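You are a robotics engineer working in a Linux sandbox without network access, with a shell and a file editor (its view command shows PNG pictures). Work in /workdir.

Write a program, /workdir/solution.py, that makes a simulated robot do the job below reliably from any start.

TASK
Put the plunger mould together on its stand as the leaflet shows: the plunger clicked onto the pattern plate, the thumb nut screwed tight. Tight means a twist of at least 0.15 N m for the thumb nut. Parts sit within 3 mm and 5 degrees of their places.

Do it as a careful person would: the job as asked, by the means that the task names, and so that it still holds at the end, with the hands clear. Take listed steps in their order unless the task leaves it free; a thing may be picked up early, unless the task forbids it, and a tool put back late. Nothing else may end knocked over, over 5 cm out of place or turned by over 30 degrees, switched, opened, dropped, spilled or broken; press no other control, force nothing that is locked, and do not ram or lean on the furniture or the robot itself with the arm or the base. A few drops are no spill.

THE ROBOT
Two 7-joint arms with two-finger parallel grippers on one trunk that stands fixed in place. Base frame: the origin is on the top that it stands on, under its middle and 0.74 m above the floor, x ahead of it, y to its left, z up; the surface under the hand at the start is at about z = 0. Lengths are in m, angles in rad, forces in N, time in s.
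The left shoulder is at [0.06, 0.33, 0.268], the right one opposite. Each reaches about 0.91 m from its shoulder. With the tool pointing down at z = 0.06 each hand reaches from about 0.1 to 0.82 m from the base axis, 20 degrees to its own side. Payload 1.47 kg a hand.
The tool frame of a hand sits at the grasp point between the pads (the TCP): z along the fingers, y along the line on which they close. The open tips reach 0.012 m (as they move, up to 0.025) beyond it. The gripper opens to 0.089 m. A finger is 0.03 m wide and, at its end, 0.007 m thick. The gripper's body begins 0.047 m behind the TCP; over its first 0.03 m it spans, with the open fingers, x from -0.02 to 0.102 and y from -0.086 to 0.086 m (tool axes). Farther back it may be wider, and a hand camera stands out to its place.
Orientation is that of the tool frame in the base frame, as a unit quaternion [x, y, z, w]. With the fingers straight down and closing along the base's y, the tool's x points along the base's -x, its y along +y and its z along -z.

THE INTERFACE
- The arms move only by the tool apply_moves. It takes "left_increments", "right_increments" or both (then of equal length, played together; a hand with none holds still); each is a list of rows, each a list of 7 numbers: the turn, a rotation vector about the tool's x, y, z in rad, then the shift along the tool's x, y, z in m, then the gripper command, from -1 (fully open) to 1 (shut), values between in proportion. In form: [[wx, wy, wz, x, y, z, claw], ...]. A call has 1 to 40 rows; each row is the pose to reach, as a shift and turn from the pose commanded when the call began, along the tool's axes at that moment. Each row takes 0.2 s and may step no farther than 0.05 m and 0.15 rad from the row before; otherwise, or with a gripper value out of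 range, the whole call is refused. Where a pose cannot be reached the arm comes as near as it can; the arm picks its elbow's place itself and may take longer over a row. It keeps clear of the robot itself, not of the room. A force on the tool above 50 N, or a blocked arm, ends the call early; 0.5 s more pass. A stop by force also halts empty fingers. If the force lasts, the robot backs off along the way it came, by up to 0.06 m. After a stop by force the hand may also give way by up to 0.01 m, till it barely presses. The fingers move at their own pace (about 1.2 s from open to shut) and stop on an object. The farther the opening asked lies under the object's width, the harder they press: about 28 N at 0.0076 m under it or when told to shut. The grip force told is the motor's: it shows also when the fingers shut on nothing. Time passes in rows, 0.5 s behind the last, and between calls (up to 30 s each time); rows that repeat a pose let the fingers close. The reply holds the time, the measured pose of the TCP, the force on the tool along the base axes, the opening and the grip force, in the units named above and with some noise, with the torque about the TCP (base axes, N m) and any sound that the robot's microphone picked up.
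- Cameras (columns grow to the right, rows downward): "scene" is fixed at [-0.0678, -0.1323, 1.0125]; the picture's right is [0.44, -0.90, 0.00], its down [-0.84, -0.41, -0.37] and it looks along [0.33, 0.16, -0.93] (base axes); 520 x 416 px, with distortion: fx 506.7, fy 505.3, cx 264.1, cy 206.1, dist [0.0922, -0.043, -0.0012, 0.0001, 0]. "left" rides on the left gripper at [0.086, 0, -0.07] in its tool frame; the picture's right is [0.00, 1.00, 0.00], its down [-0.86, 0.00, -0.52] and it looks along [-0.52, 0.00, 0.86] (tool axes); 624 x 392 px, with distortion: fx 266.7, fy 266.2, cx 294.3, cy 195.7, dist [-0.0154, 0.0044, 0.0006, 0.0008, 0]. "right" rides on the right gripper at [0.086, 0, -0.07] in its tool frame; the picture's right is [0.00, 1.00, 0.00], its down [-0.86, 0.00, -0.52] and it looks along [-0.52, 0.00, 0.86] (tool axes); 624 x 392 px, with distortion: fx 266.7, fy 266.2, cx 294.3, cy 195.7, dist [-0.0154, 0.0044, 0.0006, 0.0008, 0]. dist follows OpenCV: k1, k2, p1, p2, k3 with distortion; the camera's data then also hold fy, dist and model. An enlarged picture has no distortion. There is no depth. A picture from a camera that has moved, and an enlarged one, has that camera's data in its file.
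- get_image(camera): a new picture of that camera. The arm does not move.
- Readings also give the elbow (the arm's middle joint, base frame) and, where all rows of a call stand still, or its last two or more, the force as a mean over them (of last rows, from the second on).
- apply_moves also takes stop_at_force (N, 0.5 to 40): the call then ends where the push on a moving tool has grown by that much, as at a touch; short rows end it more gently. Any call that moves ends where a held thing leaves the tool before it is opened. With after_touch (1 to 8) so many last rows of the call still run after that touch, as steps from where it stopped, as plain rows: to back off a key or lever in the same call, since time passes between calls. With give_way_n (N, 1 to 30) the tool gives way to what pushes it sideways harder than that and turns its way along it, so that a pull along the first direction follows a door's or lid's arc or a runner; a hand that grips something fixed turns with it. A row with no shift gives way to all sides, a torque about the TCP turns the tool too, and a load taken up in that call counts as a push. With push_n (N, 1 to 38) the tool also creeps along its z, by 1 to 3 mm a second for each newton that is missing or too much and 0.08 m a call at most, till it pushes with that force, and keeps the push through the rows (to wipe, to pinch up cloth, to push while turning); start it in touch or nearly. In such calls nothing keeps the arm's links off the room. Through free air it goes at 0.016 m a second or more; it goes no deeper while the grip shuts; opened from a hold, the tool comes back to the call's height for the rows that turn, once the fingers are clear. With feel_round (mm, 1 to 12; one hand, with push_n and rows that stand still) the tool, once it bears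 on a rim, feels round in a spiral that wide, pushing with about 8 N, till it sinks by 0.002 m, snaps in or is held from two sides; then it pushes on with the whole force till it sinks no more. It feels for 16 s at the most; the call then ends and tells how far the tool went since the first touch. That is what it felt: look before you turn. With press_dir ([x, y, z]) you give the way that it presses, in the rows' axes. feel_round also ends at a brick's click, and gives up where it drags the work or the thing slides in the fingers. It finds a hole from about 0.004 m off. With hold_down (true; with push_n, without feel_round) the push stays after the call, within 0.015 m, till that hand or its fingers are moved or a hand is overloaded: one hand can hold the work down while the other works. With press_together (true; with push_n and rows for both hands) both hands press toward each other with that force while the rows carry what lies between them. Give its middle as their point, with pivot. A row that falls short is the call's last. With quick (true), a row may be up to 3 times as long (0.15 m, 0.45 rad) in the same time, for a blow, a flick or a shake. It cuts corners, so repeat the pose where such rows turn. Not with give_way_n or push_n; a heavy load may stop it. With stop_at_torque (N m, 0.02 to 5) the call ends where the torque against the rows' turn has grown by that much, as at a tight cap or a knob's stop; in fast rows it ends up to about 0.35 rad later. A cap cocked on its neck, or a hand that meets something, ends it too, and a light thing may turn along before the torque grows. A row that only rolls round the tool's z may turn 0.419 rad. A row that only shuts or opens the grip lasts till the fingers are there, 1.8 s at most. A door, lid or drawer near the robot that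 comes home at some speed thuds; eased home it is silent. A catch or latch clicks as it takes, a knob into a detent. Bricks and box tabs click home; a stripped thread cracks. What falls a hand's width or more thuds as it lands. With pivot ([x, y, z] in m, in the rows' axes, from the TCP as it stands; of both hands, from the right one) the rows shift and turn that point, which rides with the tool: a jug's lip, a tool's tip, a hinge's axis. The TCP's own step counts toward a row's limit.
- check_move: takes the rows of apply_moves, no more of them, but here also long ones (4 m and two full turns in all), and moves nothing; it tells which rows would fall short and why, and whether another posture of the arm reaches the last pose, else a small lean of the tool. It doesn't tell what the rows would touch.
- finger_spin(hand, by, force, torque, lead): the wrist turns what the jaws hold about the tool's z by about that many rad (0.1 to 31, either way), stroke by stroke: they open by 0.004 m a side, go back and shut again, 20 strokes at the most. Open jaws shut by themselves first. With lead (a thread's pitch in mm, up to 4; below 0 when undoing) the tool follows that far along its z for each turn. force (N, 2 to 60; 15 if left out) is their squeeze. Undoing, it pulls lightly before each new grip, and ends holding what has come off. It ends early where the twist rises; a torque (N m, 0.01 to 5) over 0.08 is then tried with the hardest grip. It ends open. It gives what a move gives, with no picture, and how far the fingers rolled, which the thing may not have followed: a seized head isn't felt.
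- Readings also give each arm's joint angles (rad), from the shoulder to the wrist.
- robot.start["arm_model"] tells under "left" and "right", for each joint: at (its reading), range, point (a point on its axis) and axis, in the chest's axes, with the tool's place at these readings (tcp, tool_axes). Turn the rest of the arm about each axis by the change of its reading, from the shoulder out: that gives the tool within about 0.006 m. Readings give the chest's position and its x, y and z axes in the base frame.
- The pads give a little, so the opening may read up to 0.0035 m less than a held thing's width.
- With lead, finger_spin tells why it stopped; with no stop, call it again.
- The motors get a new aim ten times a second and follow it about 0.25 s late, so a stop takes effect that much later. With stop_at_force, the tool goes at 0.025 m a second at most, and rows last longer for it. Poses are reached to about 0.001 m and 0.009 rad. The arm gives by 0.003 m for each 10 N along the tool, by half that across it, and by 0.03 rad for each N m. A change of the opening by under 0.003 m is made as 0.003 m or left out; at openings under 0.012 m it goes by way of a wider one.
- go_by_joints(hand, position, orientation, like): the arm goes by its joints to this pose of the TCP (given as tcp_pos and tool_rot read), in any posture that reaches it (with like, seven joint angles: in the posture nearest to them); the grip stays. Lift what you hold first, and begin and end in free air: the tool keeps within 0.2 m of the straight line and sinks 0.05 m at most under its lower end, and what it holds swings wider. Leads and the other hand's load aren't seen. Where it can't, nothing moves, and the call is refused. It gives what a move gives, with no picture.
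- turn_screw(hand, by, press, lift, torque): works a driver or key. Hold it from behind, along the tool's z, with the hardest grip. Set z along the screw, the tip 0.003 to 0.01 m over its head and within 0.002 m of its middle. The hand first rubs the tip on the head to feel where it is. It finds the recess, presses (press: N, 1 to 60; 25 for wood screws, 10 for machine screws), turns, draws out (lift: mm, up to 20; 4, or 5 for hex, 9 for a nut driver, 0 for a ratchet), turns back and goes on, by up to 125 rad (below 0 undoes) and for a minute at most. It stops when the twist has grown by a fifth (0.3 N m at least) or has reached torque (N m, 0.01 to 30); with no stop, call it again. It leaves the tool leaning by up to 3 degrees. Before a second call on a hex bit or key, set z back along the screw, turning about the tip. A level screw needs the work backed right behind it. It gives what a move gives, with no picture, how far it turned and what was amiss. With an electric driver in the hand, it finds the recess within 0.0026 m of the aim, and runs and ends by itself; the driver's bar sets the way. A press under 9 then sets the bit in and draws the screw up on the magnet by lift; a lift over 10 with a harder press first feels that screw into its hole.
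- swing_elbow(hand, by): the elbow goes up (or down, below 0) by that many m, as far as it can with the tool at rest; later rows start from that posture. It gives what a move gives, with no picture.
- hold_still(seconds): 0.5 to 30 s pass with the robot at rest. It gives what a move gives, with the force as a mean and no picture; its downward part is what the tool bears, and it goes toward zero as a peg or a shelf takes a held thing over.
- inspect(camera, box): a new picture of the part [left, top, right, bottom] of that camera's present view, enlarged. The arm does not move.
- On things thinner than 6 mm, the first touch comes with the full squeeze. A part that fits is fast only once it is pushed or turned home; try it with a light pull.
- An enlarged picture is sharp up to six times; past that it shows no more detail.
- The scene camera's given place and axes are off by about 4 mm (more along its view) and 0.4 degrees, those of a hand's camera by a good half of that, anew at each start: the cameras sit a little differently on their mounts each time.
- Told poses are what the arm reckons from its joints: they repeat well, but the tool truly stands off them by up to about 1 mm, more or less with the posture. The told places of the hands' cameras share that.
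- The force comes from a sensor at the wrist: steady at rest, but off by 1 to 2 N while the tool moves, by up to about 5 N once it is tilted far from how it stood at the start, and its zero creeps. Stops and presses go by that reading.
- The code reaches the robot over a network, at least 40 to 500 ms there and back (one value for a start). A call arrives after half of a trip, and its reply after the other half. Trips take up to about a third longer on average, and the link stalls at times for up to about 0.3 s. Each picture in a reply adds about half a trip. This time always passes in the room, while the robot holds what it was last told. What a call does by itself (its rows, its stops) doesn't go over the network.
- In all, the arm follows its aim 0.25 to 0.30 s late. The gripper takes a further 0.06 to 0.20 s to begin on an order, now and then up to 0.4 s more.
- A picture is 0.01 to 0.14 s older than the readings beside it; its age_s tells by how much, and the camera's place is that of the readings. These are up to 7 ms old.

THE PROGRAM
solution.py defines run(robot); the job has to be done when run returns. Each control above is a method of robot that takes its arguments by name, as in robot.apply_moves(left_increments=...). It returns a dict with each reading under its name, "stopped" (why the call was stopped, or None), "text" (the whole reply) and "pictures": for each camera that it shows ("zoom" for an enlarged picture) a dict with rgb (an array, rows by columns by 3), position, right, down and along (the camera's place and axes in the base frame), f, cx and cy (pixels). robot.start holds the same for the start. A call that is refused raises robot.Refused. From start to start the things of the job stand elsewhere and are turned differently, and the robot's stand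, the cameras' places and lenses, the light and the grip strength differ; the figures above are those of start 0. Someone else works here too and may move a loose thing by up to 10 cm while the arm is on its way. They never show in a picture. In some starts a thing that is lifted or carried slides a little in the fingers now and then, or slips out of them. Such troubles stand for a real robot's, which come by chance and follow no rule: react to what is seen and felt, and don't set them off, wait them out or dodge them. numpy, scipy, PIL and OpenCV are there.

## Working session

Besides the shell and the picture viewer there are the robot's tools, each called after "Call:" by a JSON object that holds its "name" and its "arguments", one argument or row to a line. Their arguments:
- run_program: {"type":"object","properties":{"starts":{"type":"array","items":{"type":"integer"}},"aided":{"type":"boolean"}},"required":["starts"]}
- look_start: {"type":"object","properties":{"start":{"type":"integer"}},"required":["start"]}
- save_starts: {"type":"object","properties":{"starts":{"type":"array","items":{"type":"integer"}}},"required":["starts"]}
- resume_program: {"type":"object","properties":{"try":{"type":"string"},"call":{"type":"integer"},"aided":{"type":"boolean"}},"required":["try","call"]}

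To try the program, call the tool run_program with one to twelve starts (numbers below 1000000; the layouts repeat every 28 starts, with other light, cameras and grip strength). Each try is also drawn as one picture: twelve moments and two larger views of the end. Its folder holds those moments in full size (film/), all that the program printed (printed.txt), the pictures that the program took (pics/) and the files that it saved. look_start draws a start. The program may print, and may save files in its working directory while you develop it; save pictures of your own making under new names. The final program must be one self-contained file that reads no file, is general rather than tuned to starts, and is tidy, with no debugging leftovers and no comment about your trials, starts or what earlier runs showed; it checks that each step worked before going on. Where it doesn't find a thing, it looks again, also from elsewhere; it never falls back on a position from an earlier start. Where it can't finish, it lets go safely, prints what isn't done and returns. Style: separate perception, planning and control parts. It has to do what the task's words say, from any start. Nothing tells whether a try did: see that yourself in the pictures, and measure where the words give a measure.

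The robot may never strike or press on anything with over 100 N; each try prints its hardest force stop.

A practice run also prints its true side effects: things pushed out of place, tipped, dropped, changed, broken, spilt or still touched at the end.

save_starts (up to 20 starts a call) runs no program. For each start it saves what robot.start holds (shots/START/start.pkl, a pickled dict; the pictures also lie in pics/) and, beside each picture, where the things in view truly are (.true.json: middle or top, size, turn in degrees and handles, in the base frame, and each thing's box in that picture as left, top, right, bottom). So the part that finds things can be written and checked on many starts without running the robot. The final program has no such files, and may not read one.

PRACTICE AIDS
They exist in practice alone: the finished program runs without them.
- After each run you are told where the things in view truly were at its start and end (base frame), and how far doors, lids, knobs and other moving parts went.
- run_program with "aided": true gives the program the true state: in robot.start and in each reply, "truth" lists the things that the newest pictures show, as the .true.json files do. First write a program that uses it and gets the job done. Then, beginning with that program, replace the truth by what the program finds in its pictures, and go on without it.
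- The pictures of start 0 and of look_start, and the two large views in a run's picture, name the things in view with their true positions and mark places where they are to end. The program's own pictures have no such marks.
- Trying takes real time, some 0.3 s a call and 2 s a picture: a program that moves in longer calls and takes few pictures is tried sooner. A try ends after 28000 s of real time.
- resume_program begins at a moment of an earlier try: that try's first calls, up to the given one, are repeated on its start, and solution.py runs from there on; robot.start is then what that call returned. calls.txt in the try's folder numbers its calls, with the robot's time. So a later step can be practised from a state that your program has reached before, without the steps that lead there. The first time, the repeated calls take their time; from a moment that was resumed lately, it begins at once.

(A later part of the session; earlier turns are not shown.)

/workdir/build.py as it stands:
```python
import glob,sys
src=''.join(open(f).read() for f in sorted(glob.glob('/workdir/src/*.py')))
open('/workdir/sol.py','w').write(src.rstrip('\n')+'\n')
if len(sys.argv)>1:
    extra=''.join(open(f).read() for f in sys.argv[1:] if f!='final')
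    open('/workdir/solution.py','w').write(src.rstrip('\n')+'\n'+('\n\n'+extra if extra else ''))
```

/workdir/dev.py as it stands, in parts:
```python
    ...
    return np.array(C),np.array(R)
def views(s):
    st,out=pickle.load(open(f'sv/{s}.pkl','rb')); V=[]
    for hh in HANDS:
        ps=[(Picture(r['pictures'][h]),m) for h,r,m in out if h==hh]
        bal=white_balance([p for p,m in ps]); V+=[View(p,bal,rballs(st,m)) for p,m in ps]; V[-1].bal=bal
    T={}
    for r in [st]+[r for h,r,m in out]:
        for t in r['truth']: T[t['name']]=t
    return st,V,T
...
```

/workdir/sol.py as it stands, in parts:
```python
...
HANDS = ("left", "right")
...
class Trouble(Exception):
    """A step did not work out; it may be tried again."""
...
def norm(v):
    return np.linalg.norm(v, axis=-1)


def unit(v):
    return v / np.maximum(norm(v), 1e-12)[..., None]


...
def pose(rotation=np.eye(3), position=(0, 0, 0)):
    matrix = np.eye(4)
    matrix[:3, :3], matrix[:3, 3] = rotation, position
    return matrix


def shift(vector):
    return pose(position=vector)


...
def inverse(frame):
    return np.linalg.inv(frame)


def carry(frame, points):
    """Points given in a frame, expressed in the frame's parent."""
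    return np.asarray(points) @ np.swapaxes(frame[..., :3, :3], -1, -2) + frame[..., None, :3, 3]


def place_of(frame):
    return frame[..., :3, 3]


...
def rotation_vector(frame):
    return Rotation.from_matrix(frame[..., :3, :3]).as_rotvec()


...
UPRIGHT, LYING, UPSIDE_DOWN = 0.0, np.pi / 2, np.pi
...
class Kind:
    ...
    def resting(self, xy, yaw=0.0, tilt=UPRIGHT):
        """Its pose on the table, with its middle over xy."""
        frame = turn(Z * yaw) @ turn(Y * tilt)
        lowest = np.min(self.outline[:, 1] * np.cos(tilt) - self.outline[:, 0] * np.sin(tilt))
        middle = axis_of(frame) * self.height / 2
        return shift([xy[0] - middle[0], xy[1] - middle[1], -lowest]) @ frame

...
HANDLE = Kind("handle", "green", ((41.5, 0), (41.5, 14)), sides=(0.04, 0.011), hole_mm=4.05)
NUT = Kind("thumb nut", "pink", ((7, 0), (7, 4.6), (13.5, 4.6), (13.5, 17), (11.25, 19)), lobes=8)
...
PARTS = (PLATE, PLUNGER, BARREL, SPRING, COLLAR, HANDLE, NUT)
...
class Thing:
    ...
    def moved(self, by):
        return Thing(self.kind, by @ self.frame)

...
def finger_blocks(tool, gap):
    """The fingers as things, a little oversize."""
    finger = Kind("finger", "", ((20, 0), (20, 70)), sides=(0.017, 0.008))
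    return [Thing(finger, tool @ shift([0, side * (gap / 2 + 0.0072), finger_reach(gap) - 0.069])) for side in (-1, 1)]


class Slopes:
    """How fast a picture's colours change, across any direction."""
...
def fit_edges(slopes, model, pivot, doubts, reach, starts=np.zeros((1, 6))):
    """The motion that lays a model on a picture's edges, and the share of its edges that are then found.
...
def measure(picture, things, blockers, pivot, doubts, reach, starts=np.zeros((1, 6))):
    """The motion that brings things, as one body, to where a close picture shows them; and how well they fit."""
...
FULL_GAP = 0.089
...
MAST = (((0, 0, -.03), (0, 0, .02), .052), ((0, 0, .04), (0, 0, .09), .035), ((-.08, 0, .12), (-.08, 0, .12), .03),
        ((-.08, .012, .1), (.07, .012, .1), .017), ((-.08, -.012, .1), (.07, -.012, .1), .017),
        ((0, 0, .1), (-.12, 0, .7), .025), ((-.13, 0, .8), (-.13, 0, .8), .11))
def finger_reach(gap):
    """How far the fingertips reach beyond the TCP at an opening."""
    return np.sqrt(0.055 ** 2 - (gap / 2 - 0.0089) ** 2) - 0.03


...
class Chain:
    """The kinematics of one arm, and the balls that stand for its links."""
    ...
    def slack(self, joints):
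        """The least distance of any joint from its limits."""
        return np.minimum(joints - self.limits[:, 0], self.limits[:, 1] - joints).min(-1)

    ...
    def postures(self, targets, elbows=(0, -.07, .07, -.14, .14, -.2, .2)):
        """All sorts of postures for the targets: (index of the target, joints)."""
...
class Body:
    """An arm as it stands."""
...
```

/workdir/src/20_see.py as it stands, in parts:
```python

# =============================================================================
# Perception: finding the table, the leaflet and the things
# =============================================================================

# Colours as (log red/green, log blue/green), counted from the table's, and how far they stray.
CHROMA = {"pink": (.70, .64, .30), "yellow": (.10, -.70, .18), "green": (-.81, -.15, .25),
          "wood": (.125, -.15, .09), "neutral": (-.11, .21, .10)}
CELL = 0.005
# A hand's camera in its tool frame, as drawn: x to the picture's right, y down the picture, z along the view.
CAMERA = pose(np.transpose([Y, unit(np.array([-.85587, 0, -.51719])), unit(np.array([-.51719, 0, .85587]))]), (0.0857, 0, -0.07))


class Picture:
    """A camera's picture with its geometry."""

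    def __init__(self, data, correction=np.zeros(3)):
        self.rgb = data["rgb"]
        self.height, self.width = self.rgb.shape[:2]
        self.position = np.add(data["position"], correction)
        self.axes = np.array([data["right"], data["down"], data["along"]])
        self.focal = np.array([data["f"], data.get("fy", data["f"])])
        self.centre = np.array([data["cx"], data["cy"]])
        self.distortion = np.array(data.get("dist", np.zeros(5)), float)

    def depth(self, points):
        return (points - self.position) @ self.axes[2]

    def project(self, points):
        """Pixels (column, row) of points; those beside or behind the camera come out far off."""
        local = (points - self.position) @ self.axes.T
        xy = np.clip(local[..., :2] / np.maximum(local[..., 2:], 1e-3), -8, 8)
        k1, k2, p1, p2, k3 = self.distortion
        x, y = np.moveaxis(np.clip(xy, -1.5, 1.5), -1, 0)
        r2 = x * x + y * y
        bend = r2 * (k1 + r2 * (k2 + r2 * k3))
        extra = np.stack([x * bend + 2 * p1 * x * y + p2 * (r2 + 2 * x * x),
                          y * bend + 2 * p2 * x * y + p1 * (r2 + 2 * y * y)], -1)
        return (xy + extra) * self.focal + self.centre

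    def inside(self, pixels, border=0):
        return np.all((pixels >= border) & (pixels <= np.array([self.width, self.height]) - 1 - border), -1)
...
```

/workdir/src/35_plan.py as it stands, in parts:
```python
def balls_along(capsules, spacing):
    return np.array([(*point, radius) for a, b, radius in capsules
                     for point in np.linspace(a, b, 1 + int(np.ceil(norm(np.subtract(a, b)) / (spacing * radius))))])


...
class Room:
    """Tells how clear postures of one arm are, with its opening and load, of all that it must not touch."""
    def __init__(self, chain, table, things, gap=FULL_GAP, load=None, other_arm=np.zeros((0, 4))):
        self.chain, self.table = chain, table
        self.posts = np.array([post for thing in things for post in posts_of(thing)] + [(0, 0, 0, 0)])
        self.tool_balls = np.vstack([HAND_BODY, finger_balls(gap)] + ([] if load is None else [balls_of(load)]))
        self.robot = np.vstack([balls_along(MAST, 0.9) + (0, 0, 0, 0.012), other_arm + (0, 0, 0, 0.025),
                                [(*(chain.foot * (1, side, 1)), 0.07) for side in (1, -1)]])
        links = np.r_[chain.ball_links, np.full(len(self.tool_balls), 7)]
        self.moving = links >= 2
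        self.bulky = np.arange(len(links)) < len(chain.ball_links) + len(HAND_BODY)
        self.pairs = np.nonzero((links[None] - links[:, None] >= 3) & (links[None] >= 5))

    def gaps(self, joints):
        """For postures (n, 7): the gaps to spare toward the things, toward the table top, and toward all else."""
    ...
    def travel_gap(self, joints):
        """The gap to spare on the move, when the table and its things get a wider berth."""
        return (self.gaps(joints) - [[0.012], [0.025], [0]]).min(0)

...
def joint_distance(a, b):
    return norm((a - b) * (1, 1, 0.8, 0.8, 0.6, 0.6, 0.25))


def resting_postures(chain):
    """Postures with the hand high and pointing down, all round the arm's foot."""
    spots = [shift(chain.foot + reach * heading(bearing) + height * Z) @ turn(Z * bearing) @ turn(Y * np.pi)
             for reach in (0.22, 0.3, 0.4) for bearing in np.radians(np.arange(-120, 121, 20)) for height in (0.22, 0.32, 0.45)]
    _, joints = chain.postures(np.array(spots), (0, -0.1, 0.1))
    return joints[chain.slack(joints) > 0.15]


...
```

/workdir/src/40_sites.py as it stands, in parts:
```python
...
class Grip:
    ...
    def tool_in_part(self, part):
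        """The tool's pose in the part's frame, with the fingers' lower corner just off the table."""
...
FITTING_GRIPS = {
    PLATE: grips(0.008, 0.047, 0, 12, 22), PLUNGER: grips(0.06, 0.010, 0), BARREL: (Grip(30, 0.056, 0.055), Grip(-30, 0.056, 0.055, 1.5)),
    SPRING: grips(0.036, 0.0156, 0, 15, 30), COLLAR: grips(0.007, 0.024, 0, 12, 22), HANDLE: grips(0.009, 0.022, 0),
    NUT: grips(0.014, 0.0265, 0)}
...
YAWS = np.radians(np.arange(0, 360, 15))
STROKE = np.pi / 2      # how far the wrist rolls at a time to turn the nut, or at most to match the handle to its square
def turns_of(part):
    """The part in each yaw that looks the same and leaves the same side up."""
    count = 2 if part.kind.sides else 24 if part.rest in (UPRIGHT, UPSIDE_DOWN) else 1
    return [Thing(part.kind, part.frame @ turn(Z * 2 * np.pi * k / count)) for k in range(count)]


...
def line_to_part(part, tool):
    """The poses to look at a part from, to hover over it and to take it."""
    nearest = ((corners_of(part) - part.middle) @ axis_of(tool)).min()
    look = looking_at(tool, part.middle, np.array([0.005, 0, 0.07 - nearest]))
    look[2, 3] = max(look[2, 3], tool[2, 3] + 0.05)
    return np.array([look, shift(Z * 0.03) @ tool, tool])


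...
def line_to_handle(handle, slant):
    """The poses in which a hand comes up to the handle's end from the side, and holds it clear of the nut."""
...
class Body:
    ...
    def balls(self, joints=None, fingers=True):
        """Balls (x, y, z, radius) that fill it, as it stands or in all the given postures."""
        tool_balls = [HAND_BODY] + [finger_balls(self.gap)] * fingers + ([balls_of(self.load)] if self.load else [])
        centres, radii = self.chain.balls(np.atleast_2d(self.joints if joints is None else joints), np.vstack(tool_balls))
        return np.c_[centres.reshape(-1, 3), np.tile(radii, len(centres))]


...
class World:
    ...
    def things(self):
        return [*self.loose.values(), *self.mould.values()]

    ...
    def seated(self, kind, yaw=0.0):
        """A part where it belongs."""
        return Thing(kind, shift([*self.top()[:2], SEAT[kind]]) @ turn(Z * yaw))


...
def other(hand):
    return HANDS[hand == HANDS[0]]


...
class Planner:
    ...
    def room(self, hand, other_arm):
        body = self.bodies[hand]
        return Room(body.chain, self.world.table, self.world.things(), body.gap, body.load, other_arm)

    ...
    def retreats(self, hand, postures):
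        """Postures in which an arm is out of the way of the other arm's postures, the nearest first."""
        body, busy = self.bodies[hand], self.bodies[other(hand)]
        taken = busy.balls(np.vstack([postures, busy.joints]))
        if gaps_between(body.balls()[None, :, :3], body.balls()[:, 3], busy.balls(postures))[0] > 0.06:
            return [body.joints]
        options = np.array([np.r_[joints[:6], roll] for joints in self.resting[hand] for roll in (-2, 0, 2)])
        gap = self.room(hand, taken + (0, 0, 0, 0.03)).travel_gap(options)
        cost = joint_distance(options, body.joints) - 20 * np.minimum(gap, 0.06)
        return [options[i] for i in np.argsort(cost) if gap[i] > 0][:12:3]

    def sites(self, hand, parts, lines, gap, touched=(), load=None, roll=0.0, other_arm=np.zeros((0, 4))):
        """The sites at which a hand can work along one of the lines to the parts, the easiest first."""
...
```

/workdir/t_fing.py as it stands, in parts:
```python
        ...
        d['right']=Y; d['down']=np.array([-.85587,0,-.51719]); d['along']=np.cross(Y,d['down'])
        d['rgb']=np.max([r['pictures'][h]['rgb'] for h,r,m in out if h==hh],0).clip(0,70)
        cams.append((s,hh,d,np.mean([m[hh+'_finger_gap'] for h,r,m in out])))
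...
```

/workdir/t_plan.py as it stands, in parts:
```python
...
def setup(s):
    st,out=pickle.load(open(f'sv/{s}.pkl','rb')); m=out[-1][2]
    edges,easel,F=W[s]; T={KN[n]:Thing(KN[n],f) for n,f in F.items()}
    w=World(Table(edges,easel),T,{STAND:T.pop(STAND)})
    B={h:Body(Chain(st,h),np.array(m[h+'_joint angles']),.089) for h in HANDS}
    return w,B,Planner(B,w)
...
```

```bash
cd /workdir && export OMP_NUM_THREADS=1 OPENBLAS_NUM_THREADS=1; python - <<'EOF'
s=open('src/35_plan.py').read()
s=s.replace('''        self.robot = np.vstack([balls_along(MAST, 0.9) + (0, 0, 0, 0.012), other_arm + (0, 0, 0, 0.025),
                                [(*(chain.foot * (1, side, 1)), 0.07) for side in (1, -1)]])
''','''        other_foot = chain.foot * (1, -1, 1)
        self.robot = np.vstack([balls_along(MAST, 0.9) + (0, 0, 0, 0.012), other_arm + (0, 0, 0, 0.02),
                                balls_along([(other_foot, other_foot + 0.3 * Z, 0.07)], 0.7), (*chain.foot, 0.07)])
''')
s=s.replace("np.radians(np.arange(-120, 121, 20)) for height in (0.22, 0.32, 0.45)]","np.radians(np.arange(-160, 161, 20)) for height in (0.22, 0.32, 0.45)]")
open('src/35_plan.py','w').write(s)
s=open('src/40_sites.py').read()
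s=s.replace('''        gap = self.room(hand, taken + (0, 0, 0, 0.03)).travel_gap(options)
        cost = joint_distance(options, body.joints) - 20 * np.minimum(gap, 0.06)
''','''        gap = self.room(hand, taken).travel_gap(options)
        cost = joint_distance(options, body.joints) - 40 * np.minimum(gap, 0.07)
''')
s=s.replace("busy.balls(postures))[0] > 0.06:","busy.balls(postures))[0] > 0.07:")
s=s.replace('''        options = np.array([np.r_[joints[:6], roll] for joints in self.resting[hand] for roll in (-2, 0, 2)])
''','''        options = np.array([body.joints] + [np.r_[joints[:6], roll] for joints in self.resting[hand] for roll in (-1.6, 1.6)])
''')
open('src/40_sites.py','w').write(s)
EOF
python build.py; cat > t_dbg.py <<'EOF'
from t_plan import *
for s in (9,21):
  w,B,P=setup(s); print(B['left'].chain.limits.T)
  for k in PARTS: w.loose.pop(k); w.mould[k]=w.seated(k)
  grip = FITTING_GRIPS[NUT][0]; nuts = turns_of(w.mould[NUT]); lines = [line_to_part(nut, nut.frame @ grip.tool_in_part(nut)) for nut in nuts]
  for hand in HANDS:
    T=P.sites(other(hand), nuts, lines, grip.opening, w.mould, None, STROKE); print('turner',other(hand),len(T),[round(s.cost,1) for s in T[:4]])
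    for sl in (90,75,60,45,-90):
        hs=[w.seated(HANDLE,y) for y in YAWS]; L=np.array([line_to_handle(h,sl) for h in hs]); c=B[hand].chain
        i,j=c.postures(L[:,0]); r=Room(c,w.table,w.things(),.04); g=r.gaps(j); ok=c.slack(j)>.15
        S=P.sites(hand,hs,L,.04,w.mould)
        print(hand,sl,len(i),ok.sum(),(g[:,ok]-[[.012],[.025],[0]]>0).sum(1),len(S),[(round(s.cost,1),round(np.degrees(s.part.yaw))) for s in S[:6]])
EOF
python t_dbg.py | sed 's/np.float64//g'
```

```text
[[-3.054 -2.025 -3.054 -0.052 -3.054 -1.658 -3.054]
 [ 3.054  2.059  3.054  3.159  3.054  3.107  3.054]]
turner right 0 []
left 90 333 228 [207 228  91] 64 [((1.4), -135), ((1.4), -150), ((1.4), -120), ((1.4), -120), ((1.4), -165), ((1.4), 180)]
left 75 333 184 [184 184 124] 114 [((0.3), -165), ((0.3), -150), ((0.3), 180), ((0.3), -135), ((0.3), -120), ((0.3), -135)]
left 60 336 192 [192 192 145] 130 [((0.2), -150), ((0.2), 165), ((0.2), 180), ((0.2), -165), ((0.2), -165), ((0.3), -135)]
left 45 335 188 [188 188 171] 151 [((0.2), 180), ((0.2), 180), ((0.2), 120), ((0.2), 120), ((0.3), -165), ((0.3), -165)]
left -90 334 151 [151 151  60] 48 [((0.3), -135), ((0.3), -150), ((0.3), -165), ((0.3), 180), ((0.4), -120), ((0.5), -165)]
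turner left 0 []
right 90 147 74 [56 69 12] 0 []
right 75 149 103 [103 103  42] 30 [((0.7), 105), ((0.8), 105), ((0.9), 105), ((1.2), 165), ((1.5), 105), ((1.6), 165)]
right 60 158 123 [123 123  64] 51 [((0.3), 165), ((0.3), 165), ((0.3), 150), ((0.4), 135), ((0.4), 135), ((0.4), 150)]
right 45 179 149 [149 149  76] 61 [((0.2), 165), ((0.2), 165), ((0.2), 150), ((0.2), 150), ((0.2), 165), ((0.2), 165)]
right -90 147 77 [77 72 13] 4 [((1.1), 105), ((1.6), 105), ((2.1), 105), ((3.1), 105)]
[[-3.054 -2.025 -3.054 -0.052 -3.054 -1.658 -3.054]
 [ 3.054  2.059  3.054  3.159  3.054  3.107  3.054]]
turner right 0 []
left 90 333 196 [196 196  85] 82 [((1.4), -75), ((1.4), -90), ((1.4), -120), ((1.4), -105), ((1.4), -135), ((1.4), -105)]
left 75 336 163 [163 163  99] 85 [((0.3), -135), ((0.3), -90), ((0.3), -105), ((0.3), -120), ((0.3), -120), ((0.3), -105)]
left 60 336 181 [181 181 133] 117 [((0.2), -105), ((0.2), -120), ((0.2), -135), ((0.2), -135), ((0.2), -90), ((0.2), -135)]
left 45 336 194 [194 194 188] 171 [((0.2), -120), ((0.2), -135), ((0.2), -135), ((0.3), -120), ((0.3), -105), ((0.3), -105)]
left -90 333 138 [138 138  60] 50 [((0.3), -105), ((0.3), -120), ((0.3), -90), ((0.3), -135), ((0.4), -135), ((0.4), -120)]
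turner left 101 [(2.2), (2.2), (2.2), (2.2)]
right 90 119 80 [80 74 24] 17 [((1.6), 120), ((1.6), 120), ((1.6), 120), ((1.7), 120), ((1.7), 120), ((1.8), 105)]
right 75 131 102 [102 102  42] 37 [((0.5), 90), ((0.5), 90), ((0.5), 120), ((0.5), 120), ((0.5), 120), ((0.6), 120)]
right 60 142 126 [126 126  67] 59 [((0.3), 135), ((0.3), 135), ((0.3), 135), ((0.4), 120), ((0.4), 120), ((0.4), 120)]
right 45 152 140 [140 140  71] 70 [((0.2), 135), ((0.2), 135), ((0.2), 135), ((0.2), 135), ((0.3), 120), ((0.3), 120)]
right -90 119 85 [85 79 27] 15 [((0.6), 120), ((0.8), 120), ((0.8), 120), ((0.9), 120), ((1.0), 120), ((1.0), 120)]
```

```bash
cd /workdir && export OMP_NUM_THREADS=1 OPENBLAS_NUM_THREADS=1; for off in 0 60 200; do sed "s/.clip(0,70)/+$off.0/" t_fing.py > t_f2.py; echo off $off; python t_f2.py | tail -11 | cut -c1-400; done
```

```text
off 0
4 mean [ 0.002 -0.213  0.001  0.111 -0.072  0.04 ] sd [2.249 1.306 2.836 1.287 0.53  1.323] q 1.0 1.0 res 0.03138098961354491 0.18073764365404268
[[[15.34, 2.5, 10.58], [15.34, 6.0, 10.64]], [[11.34, -0.06, 10.67], [-9.66, -0.01, 10.67]], [[-12.66, -0.42, 6.67], [-12.66, -0.47, -16.33]], [[15.34, 7.21, 8.67], [15.34, 7.23, -0.33]]]
[[-2.524 -0.468 -1.32   0.888 -0.358 -0.377]
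 [ 0.437 -1.754 -1.212  1.45   0.663 -1.448]
 [-3.426  0.384  1.315 -0.377 -0.328  0.933]
 [ 1.716  0.993 -0.778  0.493 -0.744 -0.676]]
[0.15 0.14 0.14 0.14 0.14 0.13 0.12 0.12 0.12 0.12 0.12 0.12 0.16 0.17 0.17 0.17 0.16 0.16 0.14 0.14 0.13 0.12 0.14 0.15 0.24 0.24 0.23 0.23 0.23 0.22 0.24 0.25 0.21 0.22 0.24 0.24 0.21 0.2  0.19
 0.18 0.2  0.19 0.19 0.19 0.19 0.2  0.21 0.21 0.14 0.13 0.13 0.13 0.13 0.13 0.12 0.13 0.13 0.14 0.14 0.14 0.15 0.17 0.15 0.13 0.13 0.13 0.13 0.14 0.13 0.14 0.15 0.17 0.26 0.29 0.23 0.25 0.26 0.25
 0.24 0.23 0.24 0.26 0.24 0.23 0.2  0.2  0.19 0.22 0.2  0.2  0.21 0.24 0.22 0.22 0.23 0.24]
[0.21 0.2  0.17 0.22 0.12 0.3  0.17 0.18 0.32 0.13 0.22 0.17 0.15 0.18 0.34 0.09 0.32 0.12 0.13 0.23 0.15 0.17 0.18 0.18 0.13 0.13 0.18 0.21 0.29 0.12 0.16 0.12 0.14 0.19 0.17 0.13 0.11 0.09 0.13
 0.13 0.19 0.15 0.15 0.19 0.21 0.12 0.12 0.18 0.15 0.13 0.2  0.16 0.43 0.24 0.14 0.16 0.14 0.12]
off 60
4 mean [ 0.001 -0.213 -0.001  0.118 -0.051  0.04 ] sd [2.248 1.304 2.836 1.289 0.479 1.316] q 1.0 1.0 res 0.020651212077408016 0.1633251997221472
[[[15.39, 2.5, 10.7], [15.39, 6.0, 10.73]], [[11.39, -0.1, 10.79], [-9.61, -0.05, 10.79]], [[-12.61, -0.56, 6.79], [-12.61, -0.6, -16.21]], [[15.39, 7.29, 8.79], [15.39, 7.3, -0.21]]]
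[[-2.535 -0.464 -1.298  0.833 -0.213 -0.325]
 [ 0.451 -1.763 -1.271  1.717  0.692 -1.812]
 [-3.431  0.383  1.322 -0.225 -0.126  0.908]
 [ 1.695  0.983 -0.738  0.376 -0.745 -0.538]]
[0.11 0.12 0.12 0.11 0.1  0.09 0.1  0.1  0.11 0.11 0.11 0.1  0.16 0.15 0.14 0.14 0.13 0.15 0.13 0.13 0.12 0.13 0.12 0.16 0.21 0.22 0.22 0.19 0.2  0.21 0.21 0.21 0.22 0.23 0.21 0.22 0.19 0.19 0.18
 0.18 0.17 0.18 0.17 0.16 0.17 0.18 0.19 0.19 0.11 0.11 0.11 0.11 0.11 0.12 0.13 0.13 0.13 0.14 0.14 0.14 0.13 0.14 0.12 0.14 0.13 0.13 0.15 0.15 0.12 0.12 0.12 0.15 0.25 0.22 0.2  0.22 0.21 0.2
 0.21 0.21 0.21 0.21 0.25 0.21 0.19 0.19 0.18 0.18 0.18 0.17 0.19 0.21 0.22 0.2  0.21 0.2 ]
[0.16 0.2  0.16 0.19 0.11 0.24 0.16 0.12 0.31 0.11 0.19 0.15 0.13 0.18 0.3  0.12 0.28 0.13 0.11 0.21 0.13 0.13 0.16 0.19 0.16 0.13 0.16 0.19 0.27 0.14 0.19 0.14 0.13 0.16 0.16 0.12 0.14 0.11 0.13
 0.11 0.14 0.13 0.14 0.18 0.22 0.09 0.11 0.2  0.14 0.14 0.16 0.13 0.34 0.2  0.14 0.08 0.12 0.12]
off 200
4 mean [-0.001 -0.212 -0.002  0.138 -0.026  0.051] sd [2.244 1.305 2.836 1.325 0.428 1.336] q 1.0 1.0 res 0.020854250912206423 0.15699373612268117
[[[15.41, 2.5, 10.78], [15.41, 6.0, 10.81]], [[11.41, -0.12, 10.87], [-9.59, -0.08, 10.87]], [[-12.59, -0.63, 6.87], [-12.59, -0.67, -16.13]], [[15.41, 7.35, 8.87], [15.41, 7.37, -0.13]]]
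[[-2.532 -0.45  -1.285  0.929 -0.135 -0.263]
 [ 0.477 -1.77  -1.315  1.817  0.579 -1.778]
 [-3.419  0.386  1.318 -0.101 -0.204  0.656]
 [ 1.688  0.984 -0.714  0.683 -0.59  -0.687]]
[0.09 0.1  0.1  0.11 0.11 0.1  0.09 0.08 0.08 0.1  0.11 0.11 0.15 0.14 0.14 0.14 0.12 0.14 0.11 0.13 0.14 0.12 0.12 0.16 0.19 0.2  0.18 0.2  0.22 0.2  0.2  0.21 0.19 0.21 0.21 0.22 0.18 0.19 0.17
 0.17 0.17 0.16 0.17 0.16 0.16 0.17 0.17 0.17 0.1  0.1  0.11 0.12 0.12 0.13 0.13 0.13 0.14 0.15 0.15 0.15 0.13 0.13 0.13 0.14 0.14 0.14 0.16 0.16 0.13 0.12 0.11 0.14 0.23 0.19 0.19 0.21 0.19 0.2
 0.19 0.19 0.19 0.19 0.21 0.19 0.18 0.19 0.17 0.18 0.18 0.18 0.17 0.21 0.21 0.2  0.19 0.19]
[0.15 0.2  0.13 0.17 0.11 0.22 0.13 0.14 0.32 0.08 0.22 0.17 0.15 0.17 0.26 0.1  0.24 0.13 0.14 0.21 0.14 0.13 0.16 0.16 0.11 0.14 0.14 0.17 0.24 0.14 0.18 0.13 0.14 0.14 0.15 0.11 0.15 0.15 0.12
 0.1  0.13 0.12 0.14 0.16 0.18 0.12 0.12 0.18 0.14 0.14 0.17 0.13 0.31 0.19 0.15 0.09 0.14 0.11]
```

```bash
cd /workdir && python - <<'EOF'
s=open('src/20_see.py').read()
s=s.replace('''    """A camera's picture with its geometry."""

    def __init__(self, data, correction=np.zeros(3)):
        self.rgb = data["rgb"]
        self.height, self.width = self.rgb.shape[:2]
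        self.position = np.add(data["position"], correction)
        self.axes = np.array([data["right"], data["down"], data["along"]])
''','''    """A picture with its lens, taken by a camera at a pose."""

    def __init__(self, data, camera):
        self.rgb = data["rgb"]
        self.height, self.width = self.rgb.shape[:2]
        self.position, self.axes = place_of(camera), camera[:3, :3].T
''')
open('src/20_see.py','w').write(s)
s=open('dev.py').read()
s=s.replace("def views(s):","def told(d): return Picture(d,pose(np.transpose([d['right'],d['down'],d['along']]),d['position']))\ndef views(s):").replace("Picture(r['pictures'][h])","told(r['pictures'][h])")
open('dev.py','w').write(s)

open('src/27_measure.py','w').write('''

# Edges of an open finger in the tool frame, with y counted from its pad (mm).
FINGER_EDGES = (((15.1, 2.5, 11.2), (15.1, 6, 11.2)), ((11.1, -.12, 11.27), (-9.9, -.08, 11.27)),
                ((-12.9, -.63, 7.3), (-12.9, -.67, -15.7)), ((15.1, 7.35, 9.3), (15.1, 7.37, .3)))
GOOD_FIT = 0.5


def camera_mount(pictures, gap):
    """Where a hand's camera truly sits, from the open fingers in pictures with different backgrounds."""
    edges = np.array(FINGER_EDGES) / 1000 + Y * gap / 2
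    edges = np.r_[edges, edges * (1, -1, 1)]
    points = np.concatenate([np.linspace(a, b, 12) for a, b in edges])
    ways = np.repeat(unit(edges[:, 1] - edges[:, 0]), 12, 0)
    brightest = Picture({**pictures[0], "rgb": np.max([data["rgb"] for data in pictures], 0) + 100.0}, CAMERA)
    starts = np.arange(-0.0105, 0.011, 0.0015)[:, None] * np.r_[unit(Z * 0.012 - place_of(CAMERA)), 0, 0, 0]
    motion, share = fit_edges(Slopes(brightest), lambda motion: (carry(motion, points), ways @ motion[:3, :3].T),
                              shift(Z * 0.012), np.array([0.004] * 3 + [0.002] * 3), 0.008, starts)
    return inverse(motion) @ CAMERA if share > 0.7 else CAMERA


def steps(axis, values):
    """Starts for a fit that differ in one of its six figures."""
    return np.outer(values, np.eye(6)[axis])


def measure_resting(picture, part, blockers):
    """A part on the table, or None if it is not about there."""
    turns = part.kind.sides or part.rest not in (UPRIGHT, UPSIDE_DOWN)
    starts = steps(5, (0, -0.08, 0.08, -0.16, 0.16) if turns else (0, -0.2, 0.2, 0.4) if part.kind.lobes else (0,))
    doubts = (0.01, 0.01, 0.0005, 0.003, 0.003, 0.2 if turns or part.kind.lobes else 0)
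    motion, share = measure(picture, [part], blockers, shift(part.middle), doubts, 0.013, starts)
    return part.moved(motion) if share > GOOD_FIT else None


def measure_held(picture, part, tool, gap, blockers):
    """A part between the pads, where it may have slid or swung; or None."""
    pads = tool @ shift(Z * (finger_reach(gap) - 0.01))
    starts = np.r_[steps(4, (0, -0.1, 0.1, -0.2, 0.2)), steps(2, (0.004, 0.008))]
    doubts = (0.004, 0.0005, 0.004, 0.004, 0.03, 0.004)
    motion, share = measure(picture, [part], blockers + finger_blocks(tool, gap), pads, doubts, 0.008, starts)
    return part.moved(motion) if share > GOOD_FIT else None


def measure_mould(picture, parts, blockers, reach):
    """How far parts of the mould stand aside of where they were thought to be, or None."""
    top = max((part.top for part in parts), key=lambda point: point[2])
    motion, share = measure(picture, parts, blockers, shift(top), (0.01, 0.01, 0.0005, 0.003, 0.003, 0), reach)
    return (carry(motion, [top])[0] - top) * (1, 1, 0) if share > GOOD_FIT else None


def measure_height(picture, part, blockers):
    """A part on the mould's axis at the height at which it sits, or None."""
    doubts = (0.0007, 0.0007, 0.01, 0.01, 0.01, 0.1 if part.kind.sides or part.kind.lobes else 0)
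    motion, share = measure(picture, [part], blockers, shift(part.middle), doubts, 0.002, steps(2, np.arange(0, 0.031, 0.003)))
    return part.moved(motion) if share > GOOD_FIT else None


def measure_yaw(picture, part, blockers, period):
    """A bar or the square shank as it is turned about the mould's axis, or None."""
    motion, share = measure(picture, [part], blockers, shift(part.middle), (0.001, 0.001, 0.0005, 0.003, 0.003, 0.2), 0.001,
                            steps(5, np.linspace(-period / 2, period / 2, round(period / 0.09), endpoint=False)))
    return part.moved(motion) if share > GOOD_FIT else None
''')

open('src/50_arm.py','w').write('''

# =============================================================================
# Control: the robot's calls
# =============================================================================

GIVE = 0.0003       # how far the arm gives along the tool for each newton


class Rig:
    """The robot, with the newest readings of both arms."""

    def __init__(self, robot):
        self.robot = robot
        self.arms = {hand: Arm(self, hand, robot.start) for hand in HANDS}

    def call(self, control, **arguments):
        try:
            reply = getattr(self.robot, control)(**arguments)
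        except self.robot.Refused as refusal:
            raise Trouble(f"the robot refused a call: {refusal}") from None
        for arm in self.arms.values():
            arm.read(reply)
        return reply

    def rest(self):
        """Let the arms come to rest, and take steady readings."""
        self.call("hold_still", seconds=0.5)

    def robot_balls(self):
        """Centres and radii of balls that cover the robot in pictures."""
        arms = [replace(arm.body, load=None).balls() for arm in self.arms.values()]
        balls = np.vstack([np.vstack(arms) * (1, 1, 1, 1.1) + (0, 0, 0, 0.003), balls_along(MAST, 0.6) + (0, 0, 0, 0.005),
                           [(*arm.body.chain.foot, 0.072) for arm in self.arms.values()]])
        return balls[:, :3], balls[:, 3]


class Arm:
    """One arm with its gripper and camera."""

    def __init__(self, rig, hand, start):
        self.rig, self.hand = rig, hand
        self.body = Body(Chain(start, hand), np.zeros(7), FULL_GAP)
        self.claw = -1.0
        self.lens, self.mount, self.balance = start["pictures"][hand], CAMERA, None
        self.tool = self.force = self.torque = None
        self.read(start)

    def read(self, reply):
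        if f"{self.hand}_tcp_pos" in reply:
            get = lambda name: np.array(reply[f"{self.hand}_{name}"], float)
            self.tool = pose(Rotation.from_quat(get("tool_rot")).as_matrix(), get("tcp_pos"))
            self.force, self.torque = get("ft_force"), get("wrist_torque")
            self.body.joints, self.body.gap = get("joint angles"), float(get("finger_gap"))

    @property
    def held(self):
        """The load, in the base frame."""
        return self.body.load.moved(self.tool)

    def picture(self):
        return self.rig.call("get_image", camera=self.hand)["pictures"][self.hand]

    def close_up(self, points, margin):
        """An enlarged picture of the points, with a margin (m) round them."""
        whole = Picture(self.lens, self.tool @ self.mount)
        pixels, border = whole.project(points), margin * whole.focal[0] / whole.depth(points).min()
        size = (whole.width, whole.height)
        low, high = np.clip(pixels.min(0) - border, 0, size), np.clip(pixels.max(0) + border, 0, size)
        if (high - low).min() < 12:
            raise Trouble("what was to be looked at is out of view")
        reply = self.rig.call("inspect", camera=self.hand, box=[int(edge) for edge in (*low, *high)])
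        return Picture(reply["pictures"]["zoom"], self.tool @ self.mount)

    def fingers(self):
        return finger_blocks(self.tool, self.body.gap)

    def play(self, rows, **options):
        """Run rows of (turn, shift) with the grip as it is."""
        rows = [[*map(float, row), self.claw] for row in rows]
        return self.checked(self.rig.call("apply_moves", **{f"{self.hand}_increments": rows}, **options), bool(options))

    def checked(self, reply, may_stop):
        load = self.body.load
        if load and self.body.gap < 0.6 * FITTING_GRIPS[load.kind][0].width:
            self.body.load = None
            raise Trouble(f"the {load.kind.name} slipped out of the fingers")
        if reply["stopped"] and not may_stop:
            raise Trouble(f"the {self.hand} arm was stopped: {reply['stopped']}")
        return reply

    def miss(self, target):
        """The turn and shift that lead to a pose, in the tool frame."""
        change = inverse(self.tool) @ target
        return np.r_[rotation_vector(change), place_of(change)]

    def move(self, target, stride=0.02, twist=0.12, **options):
        """Go straight to a pose, in rows of a stride (m) or twist (rad)."""
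        change = self.miss(target)
        count = int(np.clip(np.ceil(max(norm(change[:3]) / twist, norm(change[3:]) / stride)), 1, 40))
        return self.play(np.linspace(0, change, count + 1)[1:], **options)

    def reach(self, target, within=0.003):
        """Go straight to a pose through free air, and correct what is left over."""
        for _ in range(4):
            self.move(target)
            left = self.miss(target)
            if norm(left[3:]) + 0.05 * norm(left[:3]) < within:
                return
            if norm(left[3:]) > 0.005 or norm(left[:3]) > 0.04:
                raise Trouble(f"the {self.hand} arm falls short of a pose")

    def feel(self, target, force=3.0, stride=0.003):
        """Go slowly toward a pose until something is touched; tells whether it was."""
        stopped = self.move(target, stride, stop_at_force=force)["stopped"]
        if not stopped and norm(self.miss(target)[3:]) > 0.005:
            raise Trouble(f"the {self.hand} arm falls short of a pose")
        return bool(stopped)

    def press(self, force, **options):
        """Push straight down with a force."""
        down = [float(part) for part in -Z @ self.tool[:3, :3]]
        return self.play(np.zeros((5, 6)), push_n=force, press_dir=down, **options)

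    def ease(self, unloaded):
        """Take a downward push off, till the force reads as it did in free air."""
        for _ in range(3):
            push = (self.force - unloaded)[2]
            if push < 2.0:
                return
            self.move(shift(Z * GIVE * push) @ self.tool)

    def follow(self, postures):
        """Go by the joints through postures, in short legs."""
        chain = self.body.chain
        for start, end in itertools.pairwise(postures):
            legs = int(np.ceil(np.max(np.abs(end - start) / (0.7, 0.7, 0.7, 0.7, 0.7, 0.7, 1.6)) + 1e-6))
            for joints in np.linspace(start, end, legs + 1)[1:]:
                tool = chain.tool(joints)
                self.checked(self.rig.call("go_by_joints", hand=self.hand, position=place_of(tool).tolist(), like=joints.tolist(),
                                           orientation=Rotation.from_matrix(tool[:3, :3]).as_quat().tolist()), False)

    def open(self, gap):
        self.body.load = None
        self.claw = float(1 - 2 * gap / FULL_GAP)
        if abs(self.body.gap - gap) > 0.002:
            self.play(np.zeros((1, 6)))

    def shut(self):
        self.claw = 1.0
        self.play(np.zeros((1, 6)))
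''')
EOF
```

```text
(no output)
```

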